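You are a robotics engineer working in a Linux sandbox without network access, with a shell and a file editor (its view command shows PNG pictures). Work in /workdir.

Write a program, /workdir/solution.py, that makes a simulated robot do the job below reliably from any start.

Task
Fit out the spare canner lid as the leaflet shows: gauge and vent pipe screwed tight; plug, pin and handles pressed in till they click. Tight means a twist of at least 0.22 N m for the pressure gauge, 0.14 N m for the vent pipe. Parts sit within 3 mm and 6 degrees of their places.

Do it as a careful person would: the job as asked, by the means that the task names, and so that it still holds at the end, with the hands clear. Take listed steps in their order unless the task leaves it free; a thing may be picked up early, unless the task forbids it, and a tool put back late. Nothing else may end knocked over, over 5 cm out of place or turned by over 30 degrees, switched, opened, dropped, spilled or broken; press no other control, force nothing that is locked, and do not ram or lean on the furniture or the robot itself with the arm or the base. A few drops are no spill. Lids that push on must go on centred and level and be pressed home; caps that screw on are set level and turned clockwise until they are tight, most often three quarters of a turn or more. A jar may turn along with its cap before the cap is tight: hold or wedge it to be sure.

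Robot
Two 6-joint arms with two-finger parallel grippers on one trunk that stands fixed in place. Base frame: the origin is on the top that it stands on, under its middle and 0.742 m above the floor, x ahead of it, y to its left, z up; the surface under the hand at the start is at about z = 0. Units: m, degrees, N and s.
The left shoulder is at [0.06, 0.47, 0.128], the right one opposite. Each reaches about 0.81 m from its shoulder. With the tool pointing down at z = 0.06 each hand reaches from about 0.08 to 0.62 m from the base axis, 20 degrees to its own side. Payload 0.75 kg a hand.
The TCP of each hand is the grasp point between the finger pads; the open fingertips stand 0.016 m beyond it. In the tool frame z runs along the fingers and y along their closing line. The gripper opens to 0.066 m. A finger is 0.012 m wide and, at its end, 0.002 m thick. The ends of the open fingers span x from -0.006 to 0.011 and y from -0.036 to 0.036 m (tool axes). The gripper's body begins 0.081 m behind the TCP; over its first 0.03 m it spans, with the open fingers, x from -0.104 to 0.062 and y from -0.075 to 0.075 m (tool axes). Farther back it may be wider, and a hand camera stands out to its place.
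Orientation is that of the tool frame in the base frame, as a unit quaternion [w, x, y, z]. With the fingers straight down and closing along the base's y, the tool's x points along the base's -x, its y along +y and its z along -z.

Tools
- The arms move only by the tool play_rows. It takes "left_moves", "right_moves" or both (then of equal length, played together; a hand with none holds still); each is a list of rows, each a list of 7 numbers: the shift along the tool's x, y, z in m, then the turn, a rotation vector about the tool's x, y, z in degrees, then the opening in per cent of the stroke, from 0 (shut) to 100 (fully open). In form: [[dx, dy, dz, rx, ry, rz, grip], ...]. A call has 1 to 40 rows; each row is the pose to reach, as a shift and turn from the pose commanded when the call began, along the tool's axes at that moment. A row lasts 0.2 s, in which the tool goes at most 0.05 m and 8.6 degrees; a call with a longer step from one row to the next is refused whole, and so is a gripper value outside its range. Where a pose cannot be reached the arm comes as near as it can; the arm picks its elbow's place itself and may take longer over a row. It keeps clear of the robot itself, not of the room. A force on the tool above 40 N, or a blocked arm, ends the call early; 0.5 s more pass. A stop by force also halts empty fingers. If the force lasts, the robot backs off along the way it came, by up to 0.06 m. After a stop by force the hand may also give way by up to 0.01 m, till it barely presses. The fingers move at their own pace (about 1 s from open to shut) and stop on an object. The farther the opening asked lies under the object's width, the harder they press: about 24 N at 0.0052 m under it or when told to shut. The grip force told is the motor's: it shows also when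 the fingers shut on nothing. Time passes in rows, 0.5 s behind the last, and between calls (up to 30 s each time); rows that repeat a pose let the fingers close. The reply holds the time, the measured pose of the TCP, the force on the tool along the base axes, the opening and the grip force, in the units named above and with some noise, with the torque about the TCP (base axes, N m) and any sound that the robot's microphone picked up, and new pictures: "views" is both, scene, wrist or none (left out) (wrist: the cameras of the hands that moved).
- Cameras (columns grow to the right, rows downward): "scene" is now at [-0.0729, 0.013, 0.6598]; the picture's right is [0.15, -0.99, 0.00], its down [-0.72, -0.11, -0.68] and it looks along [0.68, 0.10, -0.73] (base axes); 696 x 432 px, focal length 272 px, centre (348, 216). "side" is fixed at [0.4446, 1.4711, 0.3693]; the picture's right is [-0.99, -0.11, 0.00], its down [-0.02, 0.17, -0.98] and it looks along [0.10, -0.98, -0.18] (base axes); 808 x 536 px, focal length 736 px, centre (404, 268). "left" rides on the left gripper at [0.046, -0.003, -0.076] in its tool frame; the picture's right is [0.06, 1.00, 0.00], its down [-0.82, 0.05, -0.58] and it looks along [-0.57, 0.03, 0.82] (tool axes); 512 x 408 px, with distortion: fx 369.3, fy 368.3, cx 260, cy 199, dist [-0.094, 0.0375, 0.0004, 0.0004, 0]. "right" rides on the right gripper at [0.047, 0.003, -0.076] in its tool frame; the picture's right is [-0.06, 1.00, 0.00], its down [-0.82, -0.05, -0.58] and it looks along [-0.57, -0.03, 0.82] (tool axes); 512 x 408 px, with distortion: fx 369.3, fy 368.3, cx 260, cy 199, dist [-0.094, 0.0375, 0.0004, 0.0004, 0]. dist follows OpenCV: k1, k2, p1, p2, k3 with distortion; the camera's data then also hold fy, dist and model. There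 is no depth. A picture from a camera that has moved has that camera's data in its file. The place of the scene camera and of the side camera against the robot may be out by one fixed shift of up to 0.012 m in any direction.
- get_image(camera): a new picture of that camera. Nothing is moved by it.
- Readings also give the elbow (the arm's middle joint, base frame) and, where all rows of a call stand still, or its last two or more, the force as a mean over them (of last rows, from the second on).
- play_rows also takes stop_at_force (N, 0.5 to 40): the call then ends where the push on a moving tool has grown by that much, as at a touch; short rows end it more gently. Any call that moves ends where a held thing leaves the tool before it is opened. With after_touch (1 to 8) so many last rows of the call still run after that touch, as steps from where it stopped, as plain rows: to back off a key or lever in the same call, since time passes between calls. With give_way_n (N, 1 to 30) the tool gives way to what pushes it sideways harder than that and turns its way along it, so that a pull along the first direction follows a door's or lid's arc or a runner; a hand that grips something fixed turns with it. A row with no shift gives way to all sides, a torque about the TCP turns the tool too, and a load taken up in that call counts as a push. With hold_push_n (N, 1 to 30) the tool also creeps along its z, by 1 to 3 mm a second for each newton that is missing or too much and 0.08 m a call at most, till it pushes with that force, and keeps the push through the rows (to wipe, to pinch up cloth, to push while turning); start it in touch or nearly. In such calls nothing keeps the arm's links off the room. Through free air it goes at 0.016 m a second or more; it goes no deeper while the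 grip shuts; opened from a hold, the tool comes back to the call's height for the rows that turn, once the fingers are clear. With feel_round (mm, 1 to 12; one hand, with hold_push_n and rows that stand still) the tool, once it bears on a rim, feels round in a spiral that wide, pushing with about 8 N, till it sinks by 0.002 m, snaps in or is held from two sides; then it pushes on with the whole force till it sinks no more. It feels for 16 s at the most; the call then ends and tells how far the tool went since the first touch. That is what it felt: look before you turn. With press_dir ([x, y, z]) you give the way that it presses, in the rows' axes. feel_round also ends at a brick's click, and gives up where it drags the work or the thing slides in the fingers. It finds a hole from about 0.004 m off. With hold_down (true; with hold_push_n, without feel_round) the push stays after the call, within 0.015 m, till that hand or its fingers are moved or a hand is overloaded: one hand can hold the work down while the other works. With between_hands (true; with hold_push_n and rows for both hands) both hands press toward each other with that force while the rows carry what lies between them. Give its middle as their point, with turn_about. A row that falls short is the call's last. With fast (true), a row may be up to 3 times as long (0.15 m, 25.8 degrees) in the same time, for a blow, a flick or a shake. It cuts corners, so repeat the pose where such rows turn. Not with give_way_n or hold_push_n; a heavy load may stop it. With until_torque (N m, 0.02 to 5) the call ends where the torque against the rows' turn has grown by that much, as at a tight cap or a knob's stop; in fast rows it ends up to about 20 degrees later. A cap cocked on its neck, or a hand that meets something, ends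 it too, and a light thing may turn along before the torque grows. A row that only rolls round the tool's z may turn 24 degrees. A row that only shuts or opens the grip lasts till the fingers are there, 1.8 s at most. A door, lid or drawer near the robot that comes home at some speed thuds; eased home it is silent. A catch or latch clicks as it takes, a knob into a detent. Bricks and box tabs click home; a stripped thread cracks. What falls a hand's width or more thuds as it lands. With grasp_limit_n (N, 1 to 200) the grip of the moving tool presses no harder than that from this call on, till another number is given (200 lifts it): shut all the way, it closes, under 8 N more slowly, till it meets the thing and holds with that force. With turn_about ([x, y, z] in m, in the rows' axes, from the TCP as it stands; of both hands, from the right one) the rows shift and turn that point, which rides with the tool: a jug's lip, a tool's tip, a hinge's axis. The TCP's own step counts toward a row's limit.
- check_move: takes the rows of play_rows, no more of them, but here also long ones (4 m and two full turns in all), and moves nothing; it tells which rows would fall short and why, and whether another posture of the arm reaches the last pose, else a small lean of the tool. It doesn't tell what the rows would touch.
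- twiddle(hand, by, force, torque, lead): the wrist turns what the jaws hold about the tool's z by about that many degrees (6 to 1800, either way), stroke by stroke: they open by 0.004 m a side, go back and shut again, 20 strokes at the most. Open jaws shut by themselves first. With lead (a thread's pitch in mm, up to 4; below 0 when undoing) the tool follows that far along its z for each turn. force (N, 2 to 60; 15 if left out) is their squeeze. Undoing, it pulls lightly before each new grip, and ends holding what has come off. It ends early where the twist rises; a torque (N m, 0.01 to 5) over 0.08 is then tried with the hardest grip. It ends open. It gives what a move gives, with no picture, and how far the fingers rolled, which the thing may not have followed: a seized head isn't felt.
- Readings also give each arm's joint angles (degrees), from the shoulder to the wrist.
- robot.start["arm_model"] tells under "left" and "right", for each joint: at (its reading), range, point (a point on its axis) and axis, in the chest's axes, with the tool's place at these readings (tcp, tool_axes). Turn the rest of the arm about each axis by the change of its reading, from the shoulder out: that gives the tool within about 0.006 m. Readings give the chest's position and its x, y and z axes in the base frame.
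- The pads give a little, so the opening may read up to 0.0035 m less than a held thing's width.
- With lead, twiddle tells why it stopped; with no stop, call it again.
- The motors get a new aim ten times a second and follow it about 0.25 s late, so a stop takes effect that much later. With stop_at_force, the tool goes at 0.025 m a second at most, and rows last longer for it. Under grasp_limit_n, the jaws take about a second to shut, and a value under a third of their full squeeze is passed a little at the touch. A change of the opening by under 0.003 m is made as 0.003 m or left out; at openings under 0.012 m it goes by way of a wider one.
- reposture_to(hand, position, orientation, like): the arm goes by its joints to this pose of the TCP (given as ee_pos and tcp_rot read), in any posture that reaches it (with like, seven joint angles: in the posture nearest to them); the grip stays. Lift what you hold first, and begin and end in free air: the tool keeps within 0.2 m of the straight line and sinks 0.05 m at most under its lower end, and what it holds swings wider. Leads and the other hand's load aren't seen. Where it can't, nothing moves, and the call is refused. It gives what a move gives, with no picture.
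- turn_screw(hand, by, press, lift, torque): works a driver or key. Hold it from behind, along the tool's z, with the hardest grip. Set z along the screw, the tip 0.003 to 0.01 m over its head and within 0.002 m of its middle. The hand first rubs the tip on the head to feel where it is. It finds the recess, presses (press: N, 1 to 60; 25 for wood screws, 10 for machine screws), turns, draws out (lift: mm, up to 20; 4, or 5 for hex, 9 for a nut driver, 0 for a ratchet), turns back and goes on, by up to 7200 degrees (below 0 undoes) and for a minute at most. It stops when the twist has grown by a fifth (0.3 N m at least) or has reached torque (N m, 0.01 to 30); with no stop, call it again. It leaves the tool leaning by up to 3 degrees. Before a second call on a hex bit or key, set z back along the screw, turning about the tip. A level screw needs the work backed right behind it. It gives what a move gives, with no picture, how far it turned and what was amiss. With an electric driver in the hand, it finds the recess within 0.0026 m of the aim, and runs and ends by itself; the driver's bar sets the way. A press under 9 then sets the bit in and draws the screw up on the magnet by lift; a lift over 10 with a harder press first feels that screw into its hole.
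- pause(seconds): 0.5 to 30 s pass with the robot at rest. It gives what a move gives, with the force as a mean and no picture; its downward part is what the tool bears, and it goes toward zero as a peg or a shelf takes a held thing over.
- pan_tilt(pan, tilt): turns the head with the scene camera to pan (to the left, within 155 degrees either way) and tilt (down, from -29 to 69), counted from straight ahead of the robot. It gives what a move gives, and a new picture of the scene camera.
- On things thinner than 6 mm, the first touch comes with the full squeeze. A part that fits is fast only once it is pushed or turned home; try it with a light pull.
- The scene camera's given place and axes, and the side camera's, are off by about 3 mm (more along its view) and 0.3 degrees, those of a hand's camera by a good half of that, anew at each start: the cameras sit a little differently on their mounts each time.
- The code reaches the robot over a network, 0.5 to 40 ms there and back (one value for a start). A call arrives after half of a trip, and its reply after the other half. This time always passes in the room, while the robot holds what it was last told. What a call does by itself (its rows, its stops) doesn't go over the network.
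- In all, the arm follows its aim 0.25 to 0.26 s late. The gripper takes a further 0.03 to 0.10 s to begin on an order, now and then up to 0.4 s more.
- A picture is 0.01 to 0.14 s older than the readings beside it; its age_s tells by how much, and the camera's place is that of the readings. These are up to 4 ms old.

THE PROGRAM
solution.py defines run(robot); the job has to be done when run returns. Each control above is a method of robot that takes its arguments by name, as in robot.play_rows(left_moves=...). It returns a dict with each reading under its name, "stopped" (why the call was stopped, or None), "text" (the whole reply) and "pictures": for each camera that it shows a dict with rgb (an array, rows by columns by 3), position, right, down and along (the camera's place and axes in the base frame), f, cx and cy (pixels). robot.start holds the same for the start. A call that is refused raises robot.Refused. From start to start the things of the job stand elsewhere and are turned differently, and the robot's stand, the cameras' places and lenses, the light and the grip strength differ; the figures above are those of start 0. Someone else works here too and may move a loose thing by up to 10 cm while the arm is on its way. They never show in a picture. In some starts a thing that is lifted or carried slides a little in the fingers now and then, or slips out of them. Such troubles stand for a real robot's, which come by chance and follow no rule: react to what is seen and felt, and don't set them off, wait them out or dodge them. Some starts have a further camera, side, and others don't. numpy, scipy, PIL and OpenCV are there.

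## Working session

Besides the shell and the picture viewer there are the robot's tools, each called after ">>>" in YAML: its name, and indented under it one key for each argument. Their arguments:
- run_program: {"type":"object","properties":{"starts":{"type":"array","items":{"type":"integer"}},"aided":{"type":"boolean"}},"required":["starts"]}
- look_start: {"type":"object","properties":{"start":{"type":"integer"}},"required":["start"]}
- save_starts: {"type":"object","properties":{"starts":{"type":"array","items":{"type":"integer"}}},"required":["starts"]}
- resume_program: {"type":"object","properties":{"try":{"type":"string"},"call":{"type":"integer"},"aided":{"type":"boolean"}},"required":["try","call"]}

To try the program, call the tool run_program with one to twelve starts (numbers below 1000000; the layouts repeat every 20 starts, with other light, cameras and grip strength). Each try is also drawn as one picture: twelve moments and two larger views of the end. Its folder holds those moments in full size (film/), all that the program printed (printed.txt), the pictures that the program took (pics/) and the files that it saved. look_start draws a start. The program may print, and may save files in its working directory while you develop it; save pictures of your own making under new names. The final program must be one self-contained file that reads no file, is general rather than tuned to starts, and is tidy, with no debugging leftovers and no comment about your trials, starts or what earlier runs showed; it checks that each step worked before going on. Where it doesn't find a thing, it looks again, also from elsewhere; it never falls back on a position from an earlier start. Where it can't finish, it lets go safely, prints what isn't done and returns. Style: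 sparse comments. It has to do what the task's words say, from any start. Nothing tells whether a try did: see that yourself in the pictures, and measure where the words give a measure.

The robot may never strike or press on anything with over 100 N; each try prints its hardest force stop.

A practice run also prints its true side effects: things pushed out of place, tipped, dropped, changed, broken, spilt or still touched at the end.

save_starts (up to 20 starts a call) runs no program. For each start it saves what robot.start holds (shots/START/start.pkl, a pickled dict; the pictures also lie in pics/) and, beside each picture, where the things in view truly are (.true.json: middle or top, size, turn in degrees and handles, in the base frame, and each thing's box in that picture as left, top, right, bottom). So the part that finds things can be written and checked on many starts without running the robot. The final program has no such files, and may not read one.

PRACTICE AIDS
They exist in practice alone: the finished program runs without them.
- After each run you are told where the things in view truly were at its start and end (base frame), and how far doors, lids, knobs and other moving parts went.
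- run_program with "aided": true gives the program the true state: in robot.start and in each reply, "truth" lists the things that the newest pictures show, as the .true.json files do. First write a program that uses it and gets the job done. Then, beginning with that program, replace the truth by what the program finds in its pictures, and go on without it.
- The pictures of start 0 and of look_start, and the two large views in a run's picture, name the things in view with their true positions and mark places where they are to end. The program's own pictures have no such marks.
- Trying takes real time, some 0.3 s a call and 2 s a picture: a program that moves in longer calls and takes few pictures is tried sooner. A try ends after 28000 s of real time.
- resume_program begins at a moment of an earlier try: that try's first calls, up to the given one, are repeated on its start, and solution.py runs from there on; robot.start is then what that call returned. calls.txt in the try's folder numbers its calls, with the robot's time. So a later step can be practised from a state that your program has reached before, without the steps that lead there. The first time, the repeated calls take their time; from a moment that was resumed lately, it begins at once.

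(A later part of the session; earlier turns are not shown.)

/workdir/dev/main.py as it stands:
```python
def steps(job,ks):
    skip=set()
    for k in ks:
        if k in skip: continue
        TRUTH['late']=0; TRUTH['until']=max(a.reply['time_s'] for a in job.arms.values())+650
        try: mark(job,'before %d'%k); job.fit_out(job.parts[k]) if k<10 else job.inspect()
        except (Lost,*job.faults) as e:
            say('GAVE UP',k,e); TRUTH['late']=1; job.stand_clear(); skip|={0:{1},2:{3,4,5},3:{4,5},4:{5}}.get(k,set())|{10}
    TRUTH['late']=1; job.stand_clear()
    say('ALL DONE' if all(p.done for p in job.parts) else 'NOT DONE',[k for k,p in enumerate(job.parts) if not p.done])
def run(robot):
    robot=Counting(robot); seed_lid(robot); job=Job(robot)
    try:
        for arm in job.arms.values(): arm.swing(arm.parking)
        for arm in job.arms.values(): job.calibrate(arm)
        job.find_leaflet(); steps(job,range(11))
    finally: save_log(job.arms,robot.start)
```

View /workdir/runs/039_start65/film.png

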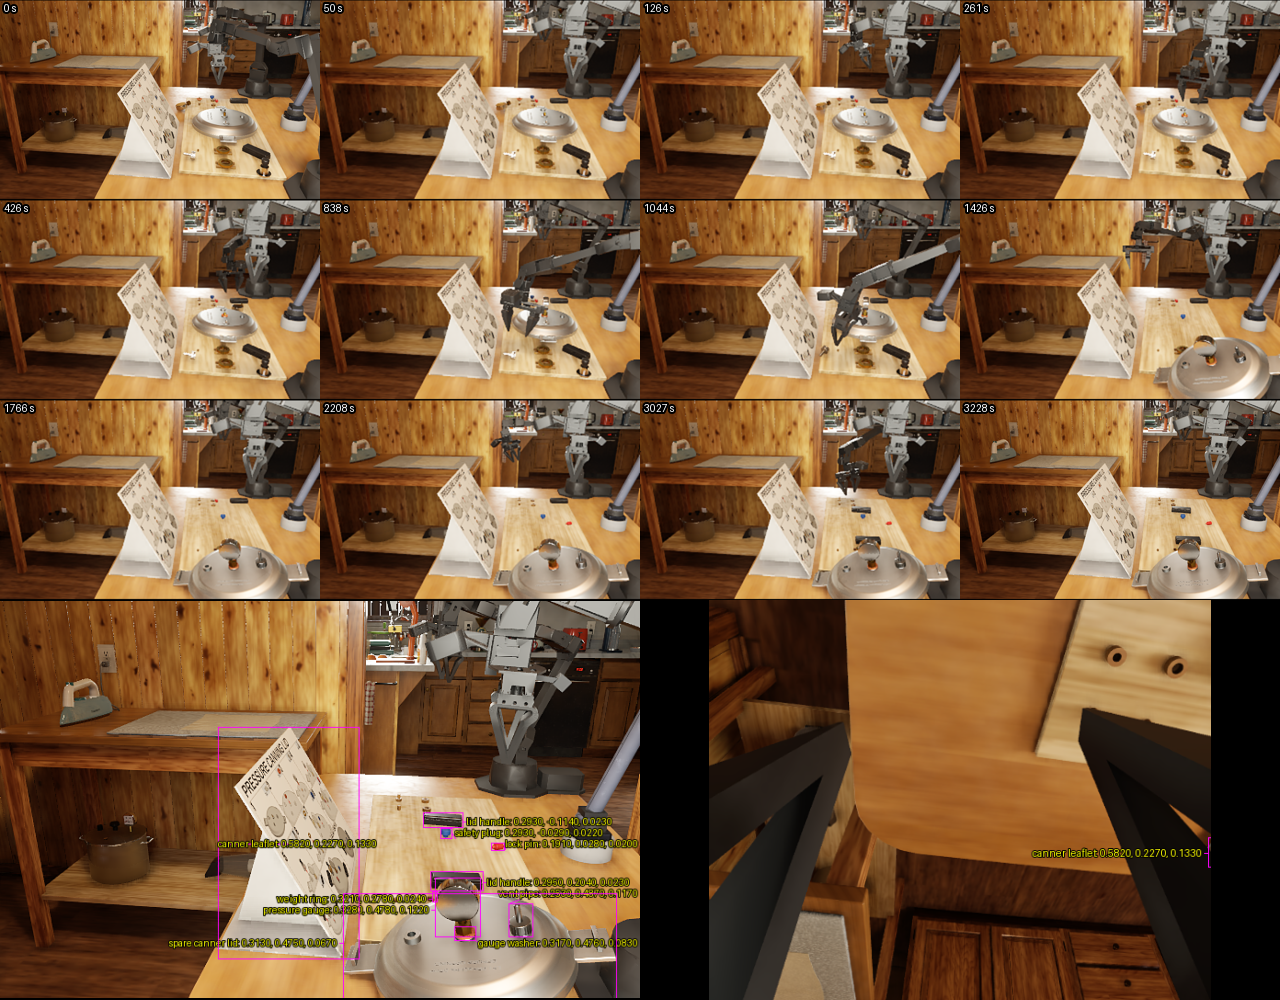

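```bash
cd /workdir; lg(){ awk -F'|' -v a=$2 -v b=$3 '$1>=a && $1<=b' runs/039_start$1/log.txt | cut -c1-165| grep -v "  to\|settled\|dial\|stroke"; }; echo == 74; lg 74 700 2110 | head -50; echo == 71; lg 71 90 1625
```

```text
== 74
779|678|280 plan gauge 3.54 (2, 40, 6, 180) direct
781|690|343 pre 0.65 230 0.70 [0.4 0.5 0.5 0.6 -0.4 -0.9] [-0.2 0.3 0.4 -0.0 -0.1 -0.3]
783|693|346 at [0.6 0.3 -0.2 -0.2 -0.2 0.5]
784|694|348 grip [0.5 0.1 0.2 -0.3 -0.3 0.7] 54.30 56.00 32.40
787|699|352 held 0.68 418 [0.2 0.1 0.4 -0.1 1.2 0.3] 54.30 true-est (0.15 -1.43 0.86) tilt 89/90.0 yaw 93.0
789|712|361 held 0.46 329 [-4.7 -0.1 -4.4 -1.0 -0.2 0.1] 53.60 true-est (2.52 -0.76 2.06) tilt 4/0.8 yaw -83.0
791|716|364 held 0.51 326 [-0.5 -0.1 0.2 -0.0 -0.5 0.0] 53.60 true-est (2.05 -1.22 1.18) tilt 4/1.0 yaw -83.0
791|716|364 aside 0.00 0 (0.00 0.00 0.00)
807|751|387   STOPPED stopped in row 3 (right hand): it sank and bears again, or is held from two sides; the commanded pose is now the measured one
808|753|388   felt [-2.1 -1.1 -0.5 0.8 2.3 -1.1]
816|770|409 lid (0.62) 695 [0.8 -0.3 0.0 -0.0 0.0 -0.0] true (0 0) 0
816|770|409 examine gauge 3 (0.72) (0.74 0.72 102.28) true-est (-0.74 -0.72 0.72) tilt 0/0.3 yaw -84.0
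816|770|409 off [0.0 0.8 2.9 -0.2 -0.3 -84.9] 0.35
816|770|409 window -168 168
862|889|509   STOPPED stopped in row 26 (right hand): the torque grew by the amount asked; the commanded pose is now the measured one
863|891|510     step 157.78 0.23
864|893|511     step 159.07 0.43
865|895|512     step 160.71 0.71
873|908|529 lid (0.60) 735 [0.5 -1.2 -0.0 -0.0 0.0 -0.1] true (0 -1) 0
873|909|529 examine gauge 3 (0.76) (1.10 -0.32 97.45) true-est (-1.10 -0.68 1.55) tilt 0/0.3 yaw -90.0
873|909|529 off [0.8 0.8 -1.9 0.1 -0.4 -90.4] 0.34
873|909|529 MARK before 2
882|944|557 sight ring (0.85 0.81 0.56) (24.00 234.67 21.20)
882|946|557 sight ring (0.79) (24.38 320.72 23.15)
882|954|557 sight weight (0.51 0.42 0.39) (-150.54 340.46 31.46)
882|958|557 sight handle (0.77) (-148.69 281.34 23.44)
882|960|557 sight vent pipe (0.72) (109.61 236.12 20.50)
888|989|590 examine vent pipe 3 (0.66) (109.48 234.79 30.69) true-est (0.52 0.21 1.31) tilt 0/1.0 yaw -90.0
888|992|590 plan vent pipe 0.48 (0, 0, 4, 0) direct
891|999|601 pre 0.79 211 0.74 [-0.1 0.6 0.6 1.4 0.3 -0.0] [-0.1 0.3 0.5 0.7 0.3 0.0]
899|1005|610 at [1.7 -0.4 -0.4 -0.1 0.2 0.2]
900|1006|612 grip [1.9 0.6 -0.3 -0.5 0.3 0.3] 25.80 27.00 32.80
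903|1011|615 held 0.73 240 [0.4 0.1 0.2 0.0 1.0 0.0] 25.80 true-est (0.25 -0.34 0.23) tilt 0/0.5 yaw -90.0
905|1016|619 held 0.71 241 [-0.1 0.1 0.1 0.1 -0.1 -0.0] 25.80 true-est (-0.34 0.41 0.48) tilt 0/0.2 yaw -120.0
905|1016|619 aside 0.50 283 (-0.63 0.08 0.00)
933|1056|657 lid (0.66) 439 [-0.3 -0.6 0.0 -0.0 0.0 -0.0] true (0 -1) 0
933|1056|657 examine vent pipe 3 (0.69) (-0.21 72.05 79.54) true-est (0.21 -0.05 -0.54) tilt 0/0.1 yaw -121.0
933|1056|657 off [0.0 0.7 4.2 0.2 -0.1 126.7] 0.14
933|1056|657 window -20 56
1011|1235|780   STOPPED stopped in row 10 (left hand): the torque grew by the amount asked; the commanded pose is now the measured one
1012|1237|781     step 43.44 0.37
1013|1239|782     step 45.67 0.42
1014|1241|783     step 47.90 0.38
1015|1243|784     step 49.57 0.42
1016|1245|785     step 51.75 0.41
1017|1247|786     step 53.91 0.35
1018|1249|786     step 56.10 0.31
1019|1251|787     step 58.20 0.19
1025|1260|794   STOPPED stopped in row 4 (left hand): the torque grew by the amount asked; the commanded pose is now the measured one
1026|1262|795     step -1.41 0.47
== 71
92|372|241 examine gauge 3 (0.77) (177.76 -132.58 20.56) true-est (0.24 0.58 0.44) tilt 105/105.0 yaw 63.0
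294|527|241 plan gauge 6.76 (3, 54, 4, 180) set down [-50.0 -240.0 12.0 0.0 0.0 0.0]
296|537|286 pre 0.75 350 0.74 [-0.8 0.9 -0.3 1.6 0.5 0.9] [-0.5 0.4 -0.2 0.5 0.3 0.2]
301|541|292 at [0.5 0.3 -0.5 -0.2 0.1 -0.1]
302|543|293 grip [-0.2 -0.1 -0.0 -0.2 0.2 0.2] 54.60 56.00 32.60
304|546|296   STOPPED stopped in row 7 (right hand): the held thing left the tool; the commanded pose is now the measured one
304|546|296 TROUBLE gauge stopped in row 7 (right hand): the held thing left the tool; the commanded pose is now the measured one
328|610|364 sight plug (0.88) (64.66 -397.21 8.61)
328|622|364 sight pin (0.67 0.66 0.56) (120.41 -406.43 7.01)
328|638|364 sight handle (0.81) (-142.57 -288.79 18.01)
328|652|364 sight gauge (0.72) (175.15 -138.45 20.07)
334|683|394 examine gauge 3 (0.75) (175.01 -138.76 21.16) true-est (-0.01 0.76 0.84) tilt 107/106.8 yaw 67.0
561|761|394 plan gauge 6.91 (0, -120, 6, 0) set down [-50.0 -201.1 23.5 90.0 0.0 0.0]
563|770|436 pre 0.68 375 0.74 [-0.2 0.3 -0.5 0.5 -0.2 0.1] [-0.2 -0.1 0.1 -0.0 -0.1 -0.1]
572|777|446 at [0.2 -0.7 0.1 -0.1 0.1 -0.0]
573|779|448 grip [0.5 -0.1 0.2 -0.4 0.2 -0.0] 54.30 56.00 32.90
576|784|452 held 0.71 439 [-0.1 -0.1 -0.5 0.5 -2.0 0.2] 54.30 true-est (-0.06 0.59 0.38) tilt 107/109.2 yaw 67.0
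578|793|459 held 0.69 439 [0.0 0.1 -0.1 -0.2 0.8 0.2] 54.30 true-est (1.40 0.34 0.04) tilt 88/89.1 yaw 0.0
594|825|485 examine gauge 3 (0.73) (11.18 -451.13 11.70) true-est (1.82 0.13 -0.70) tilt 90/90.2 yaw 0.0
890|942|485 plan gauge 3.92 (0, -47, 6, 0) set down [-50.0 -240.0 12.0 0.0 0.0 0.0]
893|955|537 pre 0.12 233 0.51 [1.8 -0.1 1.5 -1.5 -1.9 1.5] [0.2 0.1 -0.1 0.1 -0.0 0.1]
893|955|537 TROUBLE gauge it has moved
900|977|558 examine gauge 3 (0.69) (31.45 -446.61 11.33) true-est (1.55 -0.39 -0.33) tilt 90/90.5 yaw 27.0
1190|1069|558 plan gauge 3.94 (0, -47, 6, 0) set down [-50.0 -240.0 12.0 0.0 0.0 0.0]
1193|1082|609 pre 0.74 238 0.71 [0.1 -0.2 -0.2 0.4 -0.4 1.2] [-0.1 -0.2 -0.1 0.2 -0.2 0.9]
1201|1088|618 at [-0.4 -0.3 0.4 0.1 -0.3 -0.1]
1202|1090|619 grip [-0.2 -0.2 0.2 0.0 -0.4 -0.0] 54.30 56.00 32.70
1205|1095|623 held 0.72 295 [0.3 0.0 -0.0 0.1 0.3 -0.4] 54.30 true-est (2.19 0.51 0.07) tilt 90/90.2 yaw 26.0
1210|1100|628   STOPPED stopped in row 18 (right hand): the held thing left the tool; the commanded pose is now the measured one
1210|1100|628 TROUBLE gauge stopped in row 18 (right hand): the held thing left the tool; the commanded pose is now the measured one
1234|1156|693 sight plug (0.92) (64.65 -396.66 8.86)
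1234|1159|693 sight pin (0.79) (120.33 -406.06 6.77)
1234|1166|693 sight handle (0.80) (-146.39 -289.41 21.95)
1234|1180|693 sight gauge (0.66 0.66 0.41) (-35.43 -332.51 22.83)
1240|1207|731 examine gauge 3 (0.74) (-35.58 -332.38 23.41) true-est (1.58 0.38 -0.41) tilt 90/90.6 yaw 34.0
1565|1307|731 plan gauge 3.89 (0, 47, 6, 180) set down [-50.0 -240.0 12.0 0.0 0.0 0.0]
1568|1321|787 pre 0.52 178 0.70 [-0.8 -1.2 -0.8 -0.8 0.1 2.3] [-0.3 0.0 -0.3 0.2 0.1 0.1]
1576|1328|796 at [0.0 -0.4 -0.5 -0.1 0.2 -0.3]
1577|1331|798 grip [-0.1 -0.4 -0.7 -0.3 0.3 -0.2] 54.60 56.00 33.00
1580|1336|802 held 0.72 261 [-0.1 0.1 -0.1 0.2 0.8 0.0] 54.60 true-est (1.14 -0.04 -0.12) tilt 90/91.5 yaw 34.0
1582|1345|809 held 0.70 254 [-0.0 -0.1 -0.3 0.1 -0.8 -0.1] 54.60 true-est (1.18 0.14 -0.81) tilt 1/0.7 yaw 30.0
1596|1377|838 examine gauge 3 (0.67) (-49.59 -239.58 50.36) true-est (0.59 -0.42 0.64) tilt 0/0.3 yaw 30.0
1596|1377|838 plan gauge -0.19 (5, 0, 13, 0) direct
1599|1385|848 pre 0.59 130 0.63 [0.2 0.5 -3.2 0.9 0.3 1.0] [0.5 -0.3 -1.6 0.3 -0.2 0.6]
1605|1390|856 at [0.2 -0.3 -0.2 0.1 0.3 0.0]
1606|1392|857 grip [1.3 -0.4 -0.5 0.1 0.6 0.0] 21.30 22.40 33.70
1609|1397|861 held 0.62 183 [1.1 -0.3 0.7 0.2 -0.2 0.3] 21.30 true-est (0.29 0.02 1.29) tilt 1/0.2 yaw 31.0
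1611|1405|868 held 0.73 182 [-0.2 -0.3 0.5 0.3 0.5 -0.0] 21.30 true-est (-0.47 -0.20 1.22) tilt 1/0.4 yaw 74.0
1611|1405|868 aside 0.62 158 (0.07 -0.23 -0.00)
1620|1414|877 GAVE UP 1 dev time limit
```

```bash
cd /workdir; wc -l src/*.py dev/main.py; cat src/a_math.py src/b_shapes.py
```

```text
  102 src/a_math.py
  224 src/b_shapes.py
  292 src/c_vision.py
  265 src/d_arm.py
  251 src/e_plan.py
  573 src/f_job.py
   14 src/z_run.py
   17 dev/main.py
 1738 total
"""Fit out the spare canner lid: washer, gauge, vent pipe, weight, rings, plug, pin, handles.

All poses are 4 x 4 matrices in the lid's frame (origin on the table under the lid's middle).
Both arms are calibrated against the lid with their own cameras; parts are found by fitting
edge models to the pictures.
"""
import contextlib
import copy
import itertools
import operator

import cv2
import numpy as np
from scipy.spatial.transform import Rotation

X, Y, Z = np.eye(3)
MM = 0.001
rad, deg, norm, by_cost = np.radians, np.degrees, np.linalg.norm, operator.itemgetter(0)


def rot(v):
    return cv2.Rodrigues(np.asarray(v, float))[0]


def rotvec(R):
    return Rotation.from_matrix(R).as_rotvec()


def pose(R=None, p=(0, 0, 0)):
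    T = np.eye(4)
    if R is not None:
        T[:3, :3] = R
    T[:3, 3] = p
    return T


def shift(p):
    return pose(None, p)


def spin(axis, degrees):
    return pose(rot(axis * rad(degrees)))


def inv(T):
    return pose(T[:3, :3].T, -T[:3, :3].T @ T[:3, 3])


def apply(T, points):
    return np.asarray(points) @ T[:3, :3].T + T[:3, 3]


def apply_all(poses, points):
    return points @ poses[:, :3, :3].transpose(0, 2, 1) + poses[:, None, :3, 3]


def twist(x):
    return pose(rot(x[3:]), x[:3])


def untwist(T):
    return np.r_[T[:3, 3], rotvec(T[:3, :3])]


def unit(v):
    return v / np.maximum(norm(v, axis=-1, keepdims=True), 1e-12)


def angle(a, b):
    return deg(np.arccos(np.clip(unit(a) @ unit(b), -1, 1)))


def yaw_of(T):
    return deg(np.arctan2(T[1, 0], T[0, 0]))


def on_table(T):
    return shift(T[:3, 3] * [1, 1, 0]) @ spin(Z, yaw_of(T))


def turn_onto(a, b):
    return rot(unit(np.cross(a, b) + 1e-9 * np.roll(a, 1)) * rad(angle(a, b)))


def between(A, B, t):
    R = A[:3, :3] @ rot(t * rotvec(A[:3, :3].T @ B[:3, :3]))
    return pose(R, A[:3, 3] + t * (B - A)[:3, 3])


def spread(mm, degrees):
    """Information matrix of a pose known to so many mm and degrees (one value or three each)."""
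    return np.diag(np.r_[np.ones(3) * mm * MM, np.ones(3) * rad(degrees)] ** -2.0)


class Trouble(Exception):
    """A step that did not work out, and may be tried again."""


class Lost(Exception):
    """The job cannot go on."""


# ---------------------------------------------------------------- shapes

class Solid:
    """A box, or a cylinder along its own z that may have a bore; edges may be rounded off."""

    def __init__(self, T, half, cylinder, bore=0.0, fillet=0.0, drawn=(0, 1, 2)):
        self.T, self.back, self.half = T, inv(T), np.array(half, float)
        self.cylinder, self.bore, self.fillet, self.drawn = cylinder, bore, fillet, drawn

    def moved(self, T):
        return Solid(T @ self.T, self.half, self.cylinder, self.bore, self.fillet, self.drawn)

    def edges(self, eye, step):
        """Points and tangents of the sharp edges, and of the contours that the eye sees."""
        h, eye, found = self.half, apply(self.back, eye), []

        def add(points, tangents, first, second, fillet):
            tangents = np.broadcast_to(tangents, points.shape)
            if fillet:
                out = unit(np.cross(tangents, eye - points))
                a, b = (out * first).sum(1), (out * second).sum(1)
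                points = points + fillet * (out * np.sign(a + b)[:, None] - first - second)
                points, tangents = points[a * b > 0], tangents[a * b > 0]
            found.append((points, tangents))

        def line(centre, axis):
            n = max(1, round(2 * h[axis] / step))
            return centre + np.outer((np.arange(n) + 0.5) / n * 2 - 1, np.eye(3)[axis] * (h - self.fillet))

        if self.cylinder:
            for r in filter(None, (h[0], self.bore)):
                n = max(8, round(2 * np.pi * r / step))
                a = (np.arange(n) + 0.5) * 2 * np.pi / n
                out = np.c_[np.cos(a), np.sin(a), np.zeros(n)]
                for end in (-Z, Z):
                    add(r * out + end * h, out[:, [1, 0, 2]] * [-1, 1, 0], out, end, self.fillet * (r == h[0]))
            if norm(eye[:2]) > h[0]:
                for a in np.arctan2(eye[1], eye[0]) + np.arccos(h[0] / norm(eye[:2])) * np.array([-1, 1]):
                    add(line(h * [np.cos(a), np.sin(a), 0], 2), Z, X, Y, 0)
        else:
            for axis, u, v in itertools.product(self.drawn, (-1, 1), (-1, 1)):
                along, first, second = np.roll(np.diag([1.0, u, v]), axis, 1)
                add(line((first + second) * h, axis), along, first, second, self.fillet)
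        points, tangents = map(np.vstack, zip(*found))
        return apply(self.T, points), tangents @ self.T[:3, :3].T

    def crossing(self, points, eye):
        """Where the line from each point (0) to the eye (1) enters the solid, and if it does."""
        skin = 0.15 * MM + 0.3 * self.fillet
        p, h = apply(self.back, points), self.half - skin
        d = apply(self.back, eye) - p + 1e-12

        def in_circle(r):
            a, b = (d[:, :2] ** 2).sum(1), (p[:, :2] * d[:, :2]).sum(1)
            root = np.sqrt(np.maximum(b * b - a * ((p[:, :2] ** 2).sum(1) - r * r), 0))
            return (-b - root) / a, (-b + root) / a

        lo, hi = (-h * np.sign(d) - p) / d, (h * np.sign(d) - p) / d
        if self.cylinder:
            lo[:, :2], hi[:, :2] = (t[:, None] for t in in_circle(h[0]))
        lo, hi = lo.max(1), hi.min(1)
        if self.bore:
            start, end = in_circle(self.bore + skin)
            hi = np.where((start < hi) & (hi < end), start, hi)
        return hi, lo < hi

    def distance(self, points):
        p = np.abs(apply(self.back, points))
        if self.cylinder:
            d = np.stack([np.hypot(p[..., 0], p[..., 1]), p[..., 2]], -1) - self.half[1:]
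        else:
            d = p - self.half
        return norm(np.maximum(d, 0), axis=-1) + np.minimum(d.max(-1), 0)


def disc(r, z0, z1, x=0, y=0, bore=0, fillet=0, drawn=(2,)):
    half = np.array([r, r, (z1 - z0) / 2]) * MM
    return Solid(shift(np.array([x, y, (z0 + z1) / 2]) * MM), half, True, bore * MM, fillet * MM, drawn)


def block(hx, hy, z0, z1, x=0, y=0, fillet=0, drawn=(0, 1, 2)):
    half = np.array([hx, hy, (z1 - z0) / 2]) * MM
    return Solid(shift(np.array([x, y, (z0 + z1) / 2]) * MM), half, False, 0, fillet * MM, drawn)


def placed(shape, T):
    return [solid.moved(T) for solid in shape]


def covered(shape, points, eye):
    hidden = np.zeros(len(points), bool)
    for solid in shape:
        at, hit = solid.crossing(points, eye)
        hidden |= hit & (at > 0)
    return hidden


def outline(shape, eye, step):
    """The edges of a shape that the eye sees: points, tangents, and which lie on its silhouette."""
    points, tangents = map(np.vstack, zip(*(s.edges(eye, step) for s in shape if s.drawn)))
    hidden, inner = np.zeros((2, len(points)), bool)
    for solid in shape:
        at, hit = solid.crossing(points, eye)
        hidden |= hit & (at > 0)
        inner |= hit
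    return points[~hidden], tangents[~hidden], ~inner[~hidden]


def hull(shape, step):
    """Points along all edges and round sides of a shape."""
    sharp = [Solid(s.T, s.half, s.cylinder) for s in shape]
    return np.vstack([s.edges(apply(s.T, rot(Z * a) @ X), step)[0] for s in sharp for a in (0, 1.05, 2.1)[:1 + 2 * s.cylinder]])


def clearance(points, margins, shape):
    """How far the points stay clear of the table and of a shape, beyond their margins."""
    least = (points[..., 2] - margins).min()
    low, high = points.reshape(-1, 3).min(0), points.reshape(-1, 3).max(0)
    for solid in shape:
        centre, extent = solid.T[:3, 3], np.abs(solid.T[:3, :3]) @ solid.half
        if norm(np.maximum(np.maximum(low - centre, centre - high) - extent, 0)) - np.max(margins) < least:
            least = min(least, (solid.distance(points) - margins).min())
    return least


LID = [disc(135, 12, 26), disc(14, 53, 56.4), disc(4.2, 56.4, 71),
       disc(13, 53, 55.3, y=72), disc(3, 55.3, 65.5, y=72),
       disc(12, 53, 61.6, y=-72, bore=5.4), disc(9, 53, 61.6, x=-72, bore=3.9)]
for sign in (1, -1):
    LID += [block(29, 28, 21, 28.2, y=148 * sign), block(19.6, 2.7, 28.2, 40.2, y=160.4 * sign)]
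LID += [disc(132 - 6.5 * k, 13, 31 + 5.45 * k, drawn=()) for k in range(5)]
BOARD = [block(160, 360, 0, 12, x=10)]
HOLDERS = [block(30, 3, 12, 20, x=25, y=y + aside) for y in (235, 320) for aside in (-12.5, 12.5)]
HOLDERS += [disc(11, 12, 20, 30, -230), disc(10, 12, 20, 30, -310), disc(4.2, 12, 22, 100, -230),
            disc(9, 12, 20, 100, -310), disc(4.2, 20, 32, 100, -310), disc(3.2, 12, 20, 110, 235)]
LEAFLET = [block(1.5, 210, 0, 304, x=1.5).moved(shift((0.19, 0.22, 0.002)) @ spin(Y, 30))]


def behind_leaflet(ahead, aside):
    """The room that the leaflet's stand takes up, with so many mm to spare."""
    return [block(80, 210 + aside, 0, 310, x=80).moved(shift((0.19 - ahead * MM, 0.22, 0)) @ spin(Y, 30)),
            block(100, 210 + aside, 0, 10, x=292 - ahead, y=220)]


# ---------------------------------------------------------------- parts

class Kind:
    """A sort of part. Its origin is the middle of its underside, and z points up once it is fitted.

    It is let go at `drop` over its seat, and has to be brought in from `entry` over that (mm).
    A grip is a point, a turn (y is the closing line) and a width; paint tests a pixel's colour.
    """

    def __init__(self, name, shape, grips, rests, entry, drop, finish=None, torque=0.0, turns=None,
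                 paint=lambda red, yellow, light: True):
        self.name, self.shape, self.finish, self.torque, self.paint = name, shape, finish, torque, paint
        self.entry, self.drop, self.round = entry * MM, drop * MM, turns is None
        self.hull = hull(shape, 5 * MM)
        self.middle = Z * self.hull[:, 2].max() / 2
        self.radius = norm(self.hull - self.middle, axis=1).max()
        self.grips = [(shift(np.multiply(at, MM)) @ turn, width * MM) for at, turn, width in grips]
        self.rests = [shift(-Z * ((self.hull - self.middle) @ T[2, :3]).min()) @ T @ shift(-self.middle) for T in rests]
        self.alike = [spin(Z, a) for a in range(0, 360, 15 if self.round else 180)]
        self.turns = [T[:3, :3] for T in turns or (
            spin(Z, 137.5 * i) @ spin(Y, deg(np.arccos(1 - i / 110))) for i in np.arange(0.5, 220))]


def turnings(yaws, pitches, rolls, first=(np.eye(4),)):
    return [spin(Z, a) @ spin(Y, b) @ spin(X, c) @ T for a in yaws for b in pitches for c in rolls for T in first]


LEVEL, ON_SIDE, ON_END = np.eye(4), spin(X, 90), spin(Y, 90)
WASHER = Kind('washer', [disc(13.5, 0, 4, bore=5.5)], [((0, 0, 2), LEVEL, 27), ((0, 0, 3.6), LEVEL, 27)], [LEVEL],
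              entry=12.1, drop=2.5, paint=lambda red, yellow, light: (red > 0.2) & (yellow > 0.08))
RING = Kind('ring', [disc(22.5, 0, 7, bore=14)], [((0, 0, 3.5), LEVEL, 45)], [LEVEL], entry=45, drop=1)
VENT = Kind('vent pipe', [disc(13.5, 0, 13.2, bore=4), disc(13.5, 11.8, 14.5, fillet=1.3), disc(3.9, 13, 40, fillet=1.2)],
            [((0, 0, 8), LEVEL, 27)], [LEVEL, ON_END], entry=6.2, drop=4, finish='screw', torque=0.14)
WEIGHT = Kind('weight', [disc(21, 0, 4.1, bore=7.3), disc(12.9, 4.1, 27.6, fillet=1.2),
                         disc(8, 25.6, 39, fillet=1), disc(10.7, 36.1, 50.2, fillet=3.2)],
              [((0, 0, 17), LEVEL, 26)], [LEVEL, spin(Y, 101)], entry=22, drop=0)
PLUG = Kind('plug', [disc(5.3, 0, 10, fillet=2.5), disc(11, 7.2, 19, fillet=1.7)], [((0, 0, 14), LEVEL, 22)],
            [LEVEL, ON_END], entry=6.2, drop=1, finish='press', paint=lambda red, yellow, light: yellow < -0.05)
PIN = Kind('pin', [disc(4, 0, 11, fillet=3), disc(7.45, 7.3, 25.2, fillet=1.9)], [((0, 0, 17), LEVEL, 15)],
           [ON_END], entry=6.3, drop=1, finish='press', paint=lambda red, yellow, light: (red > 0.28) & (yellow < 0.1))
HANDLE = Kind('handle', [block(45, 14.6, 0, 13.3), block(45, 15, 11.8, 22, fillet=3)],
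              [((x, 0, 11), turn, width) for x in (0, -25, 25) for turn, width in ((LEVEL, 30), (ON_SIDE, 22))],
              [LEVEL, ON_END, spin(Y, -90)], entry=11, drop=1, finish='press',
              turns=turnings(range(0, 180, 10), (-26, -13, 0, 13, 26), (-16, 0, 16), (LEVEL, ON_SIDE))
              + turnings(range(0, 180, 12), [90], [0]), paint=lambda red, yellow, light: (light < 0.8) & (yellow < 0.12))
GAUGE = Kind('gauge', [block(10, 5.77, 0, 14.1, drawn=(1, 2)).moved(spin(Z, a)) for a in (0, 60, 120)]
             + [disc(5.9, 14.1, 23.2), disc(27.9, -11.2, 11.2, fillet=1.8).moved(shift(Z * 50 * MM) @ ON_SIDE)],
             [((0, 0, 50), spin(Y, a) @ spin(Z, 90), 56) for a in (0, -30, 30, -55, 55)] + [((0, 0, 58), LEVEL, 22.4)],
             [LEVEL, ON_SIDE, spin(X, -90)], entry=6.6, drop=4, finish='screw', torque=0.22,
             turns=turnings(range(0, 360, 12), (-14, 0, 14), (76, 90, 104)) + turnings(range(0, 180, 12), [0], [0]))
GAUGE.alike = [LEVEL]
GAUGE_HEADING = -84  # whole turns and a few degrees later, the dial faces the lock pin
WEIGHT_SHOULDER = 27.6 * MM
CLEAREST_FIRST = [WASHER, RING, PLUG, PIN, WEIGHT, HANDLE, GAUGE, VENT]


class Part:
    """One part: its seat on the lid, the holder where it is kept, and what is known of it so far."""

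    def __init__(self, kind, side, seat, holder=None):
        self.kind, self.side, self.seat = kind, side, shift(np.multiply(seat, MM))
        self.holder = [np.multiply(holder, MM)] if holder else []
        self.T, self.in_hand, self.grasp, self.taken_at = None, None, None, None
        self.leads, self.views, self.tried, self.clicks = [], [], [], 0
        self.placed = self.done = self.turned_right = False

    def middle(self):
        return apply(self.T, self.kind.middle)

    def solids(self):
        return [] if self.T is None else placed(self.kind.shape, self.T)


def tidy(kind, T):
    """The same pose of a round part, turned about its axis so that its y is level."""
    if kind in (WASHER, RING) and T[2, 2] < 0:
        T = T @ shift(2 * kind.middle) @ spin(X, 180)
    return T @ spin(Z, deg(np.arctan2(T[2, 1], T[2, 0]))) if kind.round else T
```

```bash
cd /workdir; cat src/d_arm.py
```

```text
# ---------------------------------------------------------------- arms

LINKS = np.array([[0, 0, 0], [0, 0, 0], [0.0595, 0, 0.3], [0, 0, 0.2], [0, 0, 0.1], [0, 0, 0.1997]])
AXES = np.array([Z, Y, Y, Z, Y, Z])
LOW, HIGH = rad([-175, -104, 2, -175, -105, -175]), rad([175, 70, 178, 175, 126, 175])
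MASSES = [(1, (0.02, 0, 0.2), 0.8), (2, (0, 0, 0.1), 0.35), (3, (0, 0, 0.05), 0.4),
          (4, (0, 0, 0.05), 0.12), (5, (-0.005, 0, -0.115), 0.6)]
SAG = rad([0, 0.155, 0.11, 0.6, 0.5, 0])
DEAD_BAND = rad([0.22, 0.57, 0.42, 0.17, 0.12, 0.33])
STIFFNESS = np.array([43, 265, 227, 10.4, 37, 10.4])
STROKE, ROLL = 0.066, np.eye(6)[5]


def frames(q):
    """The frame after each joint, from the shoulder; the last one is the tool's."""
    links = (pose(rot(axis * value), link) for link, axis, value in zip(LINKS, AXES, q))
    return list(itertools.accumulate(links, np.matmul))


def jacobian(q, point=(0, 0, 0)):
    chain = frames(q)
    tip = apply(chain[-1], point)
    axes = np.array([T[:3, :3] @ axis for T, axis in zip(chain, AXES)])
    return np.c_[np.cross(axes, tip - np.array(chain)[:, :3, 3]), axes].T


def sag(q):
    chain = frames(q)
    torque = [sum(np.cross(apply(chain[i], at) - chain[j][:3, 3], -9.8 * kg * Z)
                  for i, at, kg in MASSES if i >= j) @ chain[j][:3, :3] @ AXES[j] for j in range(6)]
    return SAG * torque


def joints_for(T, flipped=False):
    wrist = T[:3, 3] - LINKS[5, 2] * T[:3, 2]
    upper, fore, far = norm(LINKS[2]), LINKS[3, 2] + LINKS[4, 2], norm(wrist)
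    if not 0.1 < far < upper + fore:
        return None
    bend = np.arctan2(LINKS[2, 0], LINKS[2, 2])
    waist = np.arctan2(wrist[1], wrist[0])
    shoulder = (np.arctan2(np.hypot(*wrist[:2]), wrist[2]) - bend
                - np.arccos((upper ** 2 + far ** 2 - fore ** 2) / (2 * upper * far)))
    elbow = np.arccos((far ** 2 - upper ** 2 - fore ** 2) / (2 * upper * fore)) + bend
    M, s = (rot(Z * waist) @ rot(Y * (shoulder + elbow))).T @ T[:3, :3], -1 if flipped else 1
    return np.array([waist, shoulder, elbow, np.arctan2(s * M[1, 2], s * M[0, 2]),
                     s * np.arccos(np.clip(M[2, 2], -1, 1)), np.arctan2(s * M[2, 1], -s * M[2, 0])])


def facing(yaw=0.0, pitch=0.0):
    """Fingers down and the camera looking toward yaw; pitch swings the fingers that way."""
    return spin(Z, yaw) @ spin(Y, 180 - pitch)


class Arm:
    """One arm: its readings, its calibration against the lid, and moves that allow for friction."""

    def __init__(self, robot, side):
        self.robot, self.side, self.sign = robot, side, 1 if side == 'left' else -1
        start = robot.start
        self.shoulder = shift(np.add(start['chest position'], start['arm_model'][side]['point'][1]))
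        self.clicks, self.surveys, self.sight = 0, 0, None
        self.parking = rad([-10 * self.sign, -25, 95, 0, 105, 0])
        self.read(start)
        picture = start['pictures'][side]
        self.nominal_mount = pose(inv(frames(self.q)[-1])[:3, :3] @ self.camera_axes(picture),
                                  (0.0464, -0.0028 * self.sign, -0.0761))
        self.home = shift((-0.3, 0, 0)) @ self.shoulder
        self.sightings, self.finger_info, self.finger_pull = [], np.zeros((6, 6)), np.zeros(6)
        self.adopt(np.zeros(18))
        self.opening, self.trim = STROKE, np.zeros(6)
        self.lose_aim()

    @staticmethod
    def camera_axes(picture):
        axes = np.array([picture['right'], picture['down'], picture['along']]).T
        return Rotation.from_matrix(axes).as_matrix()

    def read(self, reply):
        self.reply, side = reply, self.side
        R = Rotation.from_quat(np.roll(reply[side + '_tcp_rot'], -1)).as_matrix()
        if side in reply.get('pictures', {}) and hasattr(self, 'nominal_mount'):
            R = self.camera_axes(reply['pictures'][side]) @ self.nominal_mount[:3, :3].T
        told = rad(np.delete(reply[side + '_joint angles'], 2)) * np.where(AXES[:, 2], -self.sign, 1)
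        q = joints_for(inv(self.shoulder) @ pose(R, reply[side + '_ee_pos']), told[4] < 0)
        self.q = told if q is None or np.abs(q - told).max() > rad(3) else q
        self.gap = reply[side + '_finger_gap']
        self.force = np.array(reply[side + '_contact_force'])  #D
        self.clicks += any(word in str(reply.get('heard')) for word in ('snap', 'click'))
        self.torque = -R[:, 2] @ reply[side + '_wrist_torque']

    def adopt(self, errors):
        self.errors = errors
        self.base, self.offset = self.home @ twist(errors[:6]), errors[6:12]
        self.mount = twist(errors[12:]) @ self.nominal_mount

    def tool(self, q=None):
        return self.base @ frames((self.q if q is None else q) + self.offset)[-1]

    def camera(self, q):
        return self.tool(q) @ self.mount

    def joints(self, T, margin=4):
        q = joints_for(inv(self.base) @ T)
        if q is None:
            return None
        q = q - self.offset
        inside = (q > LOW + rad(margin)).all() and (q < HIGH - rad(margin)).all()
        return q if inside and q[2] > rad(24 + margin) and q[4] > rad(8 + margin) else None

    def calibrate(self, view, fit):
        """Add a sighting of the lid; refit stand, joint offsets and camera mount to all of them."""
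        seen = inv(view.T) @ fit.T
        doubt = 4 * np.linalg.inv(fit.info + spread(30, 10)) + np.linalg.inv(spread(0.4, 0.15))
        self.sightings.append((view.q, seen, np.linalg.cholesky(np.linalg.inv(doubt)).T))
        prior = np.r_[np.diag(spread((100, 100, 2.5), (0.2, 0.2, 10))), rad([0.5, 1, 1, 2.5, 2.5, 2.5]) ** -2,
                      np.diag(spread(2, 0.2))]
        prior = np.diag(prior)
        prior[12:, 12:] += self.finger_info
        centre = np.linalg.solve(prior, np.r_[np.zeros(12), self.finger_pull])

        def misfit(errors):
            self.adopt(errors)
            return np.concatenate([W @ untwist(inv(self.camera(q) @ M)) for q, M, W in self.sightings])

        x = self.errors
        for _ in range(4):
            r = misfit(x)
            J = np.array([misfit(x + step) - r for step in np.eye(18) * 1e-6]).T / 1e-6
            weight = np.repeat(1 / (1 + (r.reshape(-1, 6) ** 2).sum(1) / 30), 6) if _ > 1 else np.ones(len(r))
            x = x - np.linalg.solve(J.T @ (J * weight[:, None]) + prior, J.T @ (weight * r) + prior @ (x - centre))
        self.adopt(x)

    def rows(self, aims):
        back = inv(frames(self.aim)[-1])
        steps = np.array([untwist(back @ frames(aim)[-1]) for aim in aims])
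        rows = np.c_[steps[:, :3], deg(steps[:, 3:]), np.full(len(steps), 100 * self.opening / STROKE)]
        return {self.side + '_moves': rows.tolist()}

    def may_go(self, q):
        """Asks the robot whether it would let the arm go there, with a little to spare."""
        aims = [*np.linspace(self.aim, q - sag(q), 8)[1:], q - sag(q) + rad([0, 0, 0.8, 0, 0, 0])]
        return str(len(aims)) not in self.robot.check_move(**self.rows(aims))['text'].split('(')[0]

    def play(self, aims, may_stop=False, **options):
        """Send joint aims as rows; tells whether the call stopped early."""
        steps, aim = [], self.aim
        for goal in aims:
            step = untwist(inv(frames(aim)[-1]) @ frames(goal)[-1])
            n = 1 + int(max(norm(step[:3]) / 0.035, norm(step[3:]) / rad(7.5), np.abs(goal - aim).max() / rad(9)))
            steps += list(np.linspace(aim, goal, 1 + (n if (goal - aim)[:5].any() else 1))[1:])
            aim = goal
        for k in range(0, len(steps), 40):
            self.read(self.robot.play_rows(**self.rows(steps[k:k + 40]), **options))
            self.aim = steps[k:k + 40][-1]
            if 'out of reach' in self.reply['text'] and np.abs(self.q - self.aim).max() > rad(5):
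                self.lose_aim()
                raise Trouble('the arm fell short')
            if self.reply['stopped']:
                self.lose_aim()
                if may_stop:
                    return True
                raise Trouble(self.reply['stopped'])
        return False

    def lose_aim(self):
        self.wind, self.goal = np.zeros(6), self.q
        self.aim = self.q - sag(self.q) + self.trim

    def anchor(self):
        """In free air: take up where the joints have come to rest against their aim."""
        ideal = self.q - sag(self.q) + self.wind
        self.goal, self.trim = self.q, np.clip(self.aim - ideal, -rad(0.6), rad(0.6))
        self.aim = ideal + self.trim

    def follow(self, path, touching=False):
        """Move through joint positions, leading each joint by its sag and its friction."""
        if not touching:
            self.anchor()
        fading, aims = 0.5 ** (min(1, np.abs(path[-1] - self.goal).max()) / len(path)), []
        for q in path:
            self.wind = np.clip(self.wind + 4 * (q - self.goal), -DEAD_BAND, DEAD_BAND)
            self.goal, self.trim = q, self.trim * fading
            aims.append(q - sag(q) + self.wind + self.trim)
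        self.play(aims + aims[-1:])

    def relax(self):
        """Stop pressing on whatever the hand touches."""
        self.wind, self.goal = np.zeros(6), self.q
        self.play(np.linspace(self.aim, self.q - sag(self.q) + self.trim, 4)[1:], may_stop=True)

    def swing(self, *stops):
        """Move by the joints through some positions, easing in and out."""
        stops = np.array([self.q, *stops])
        way = np.r_[0, np.cumsum(np.abs(np.diff(stops, axis=0) * [1, 1, 1, 0.7, 0.7, 0.5]).max(1) + 1e-9)]
        n = int(way[-1] / rad(3)) + 2
        ease = way[-1] * (1 - np.cos(np.pi * np.arange(1, n + 1) / n)) / 2
        self.follow(np.array([np.interp(ease, way, joint) for joint in stops.T]).T)

    def slide(self, T, step=0.012, touching=False):
        """Move the tool along a straight line."""
        start = self.tool(self.goal if touching else self.q)
        change = untwist(inv(start) @ T)
        n = int(max(norm(change[:3]) / step, norm(change[3:]) / rad(4))) + 1
        path = [self.joints(between(start, T, k / n), margin=0) for k in range(1, n + 1)]
        if any(q is None for q in path) or np.abs(np.diff([self.q] + path, axis=0)).max() > 1:
            raise Trouble('out of reach')
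        self.follow(path, touching)

    def settle(self, T, point=(0, 0, 0), within=(0.4, 0.4, 1.0), tilt=1.0, tries=14):
        """Nudge the joints until the tool's point is within so many mm of where T has it."""
        tolerance = np.r_[np.multiply(within, MM), rad([tilt] * 3)]
        for _ in range(tries):
            now = self.tool()
            error = np.r_[apply(T, point) - apply(now, point), rotvec(T[:3, :3] @ now[:3, :3].T)] / tolerance
            self.anchor()
            if norm(error[:2]) < 1 and np.abs(error[2:]).max() < 1:
                return True
            J = np.kron(np.eye(2), self.base[:3, :3]) @ jacobian(self.q + self.offset, point) / tolerance[:, None]
            grain = rad([0.08, 0.2, 0.15, 0.3, 0.25, 0.5])
            options = []
            for used in map(np.array, itertools.product((False, True), repeat=6)):
                dq = np.zeros(6)
                A = J[:, used]
                dq[used] = np.linalg.solve(A.T @ A + np.diag(0.02 / grain[used] ** 2), A.T @ error)
                noise = 0.2 * (np.array([0.1, 0.15, 0.15, 0.1, 0.1, 0.1]) * rad(1) * norm(J, axis=0))[used] ** 2
                options.append((norm(J @ dq - error) ** 2 + noise.sum() + 9 * (not used.any()), dq))
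            dq = np.clip(min(options, key=lambda option: option[0])[1], -0.03, 0.03)
            wind = np.where(dq == 0, 0.7 * self.wind, np.clip(self.wind + 12 * dq, -0.8 * DEAD_BAND, 0.8 * DEAD_BAND))
            wind = np.where(dq * self.wind > 0, np.sign(dq) * np.maximum(np.abs(wind), np.abs(self.wind)), wind)
            change, self.wind = 0.8 * dq + wind - self.wind, wind
            self.play([self.aim + change * t for t in (0.6, 1)])
        return False

    def roll(self, to, pace, **options):
        """Turn the last joint alone, to so many degrees."""
        way = rad(to) - self.aim[5]
        n = int(abs(way) / rad(pace)) + 1
        self.wind[5] = np.sign(way) * DEAD_BAND[5]
        return self.play([self.aim + ROLL * way * min(k / n, 1) for k in range(1, n + 2)], **options)

    def push(self, force, **options):
        """Creep straight down until the tool bears with this force."""
        down = -frames(self.aim)[-1][2, :3]
        self.play([self.aim] * 3, may_stop=True, hold_push_n=force, press_dir=down.tolist(), **options)
        self.lose_aim()

    def look(self):
        self.play([self.aim], views='wrist')
        return View(self, self.reply['pictures'][self.side])

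    def fingers(self, opening):
        if opening != self.opening:
            self.opening = opening
            self.play([self.aim] * 2, may_stop=True, grasp_limit_n=200)

    def holds(self):
        return self.opening == 0 and self.gap > 3 * MM

    def aimed_at(self, point, yaw, pitch, distance):
        """The tool pose from which the camera has a point in the clear part of its picture."""
        T = facing(yaw, pitch)
        camera = T @ self.mount
        return shift(point - unit(camera[:3, 2] - 0.12 * camera[:3, 1]) * distance - camera[:3, 3]) @ T
```

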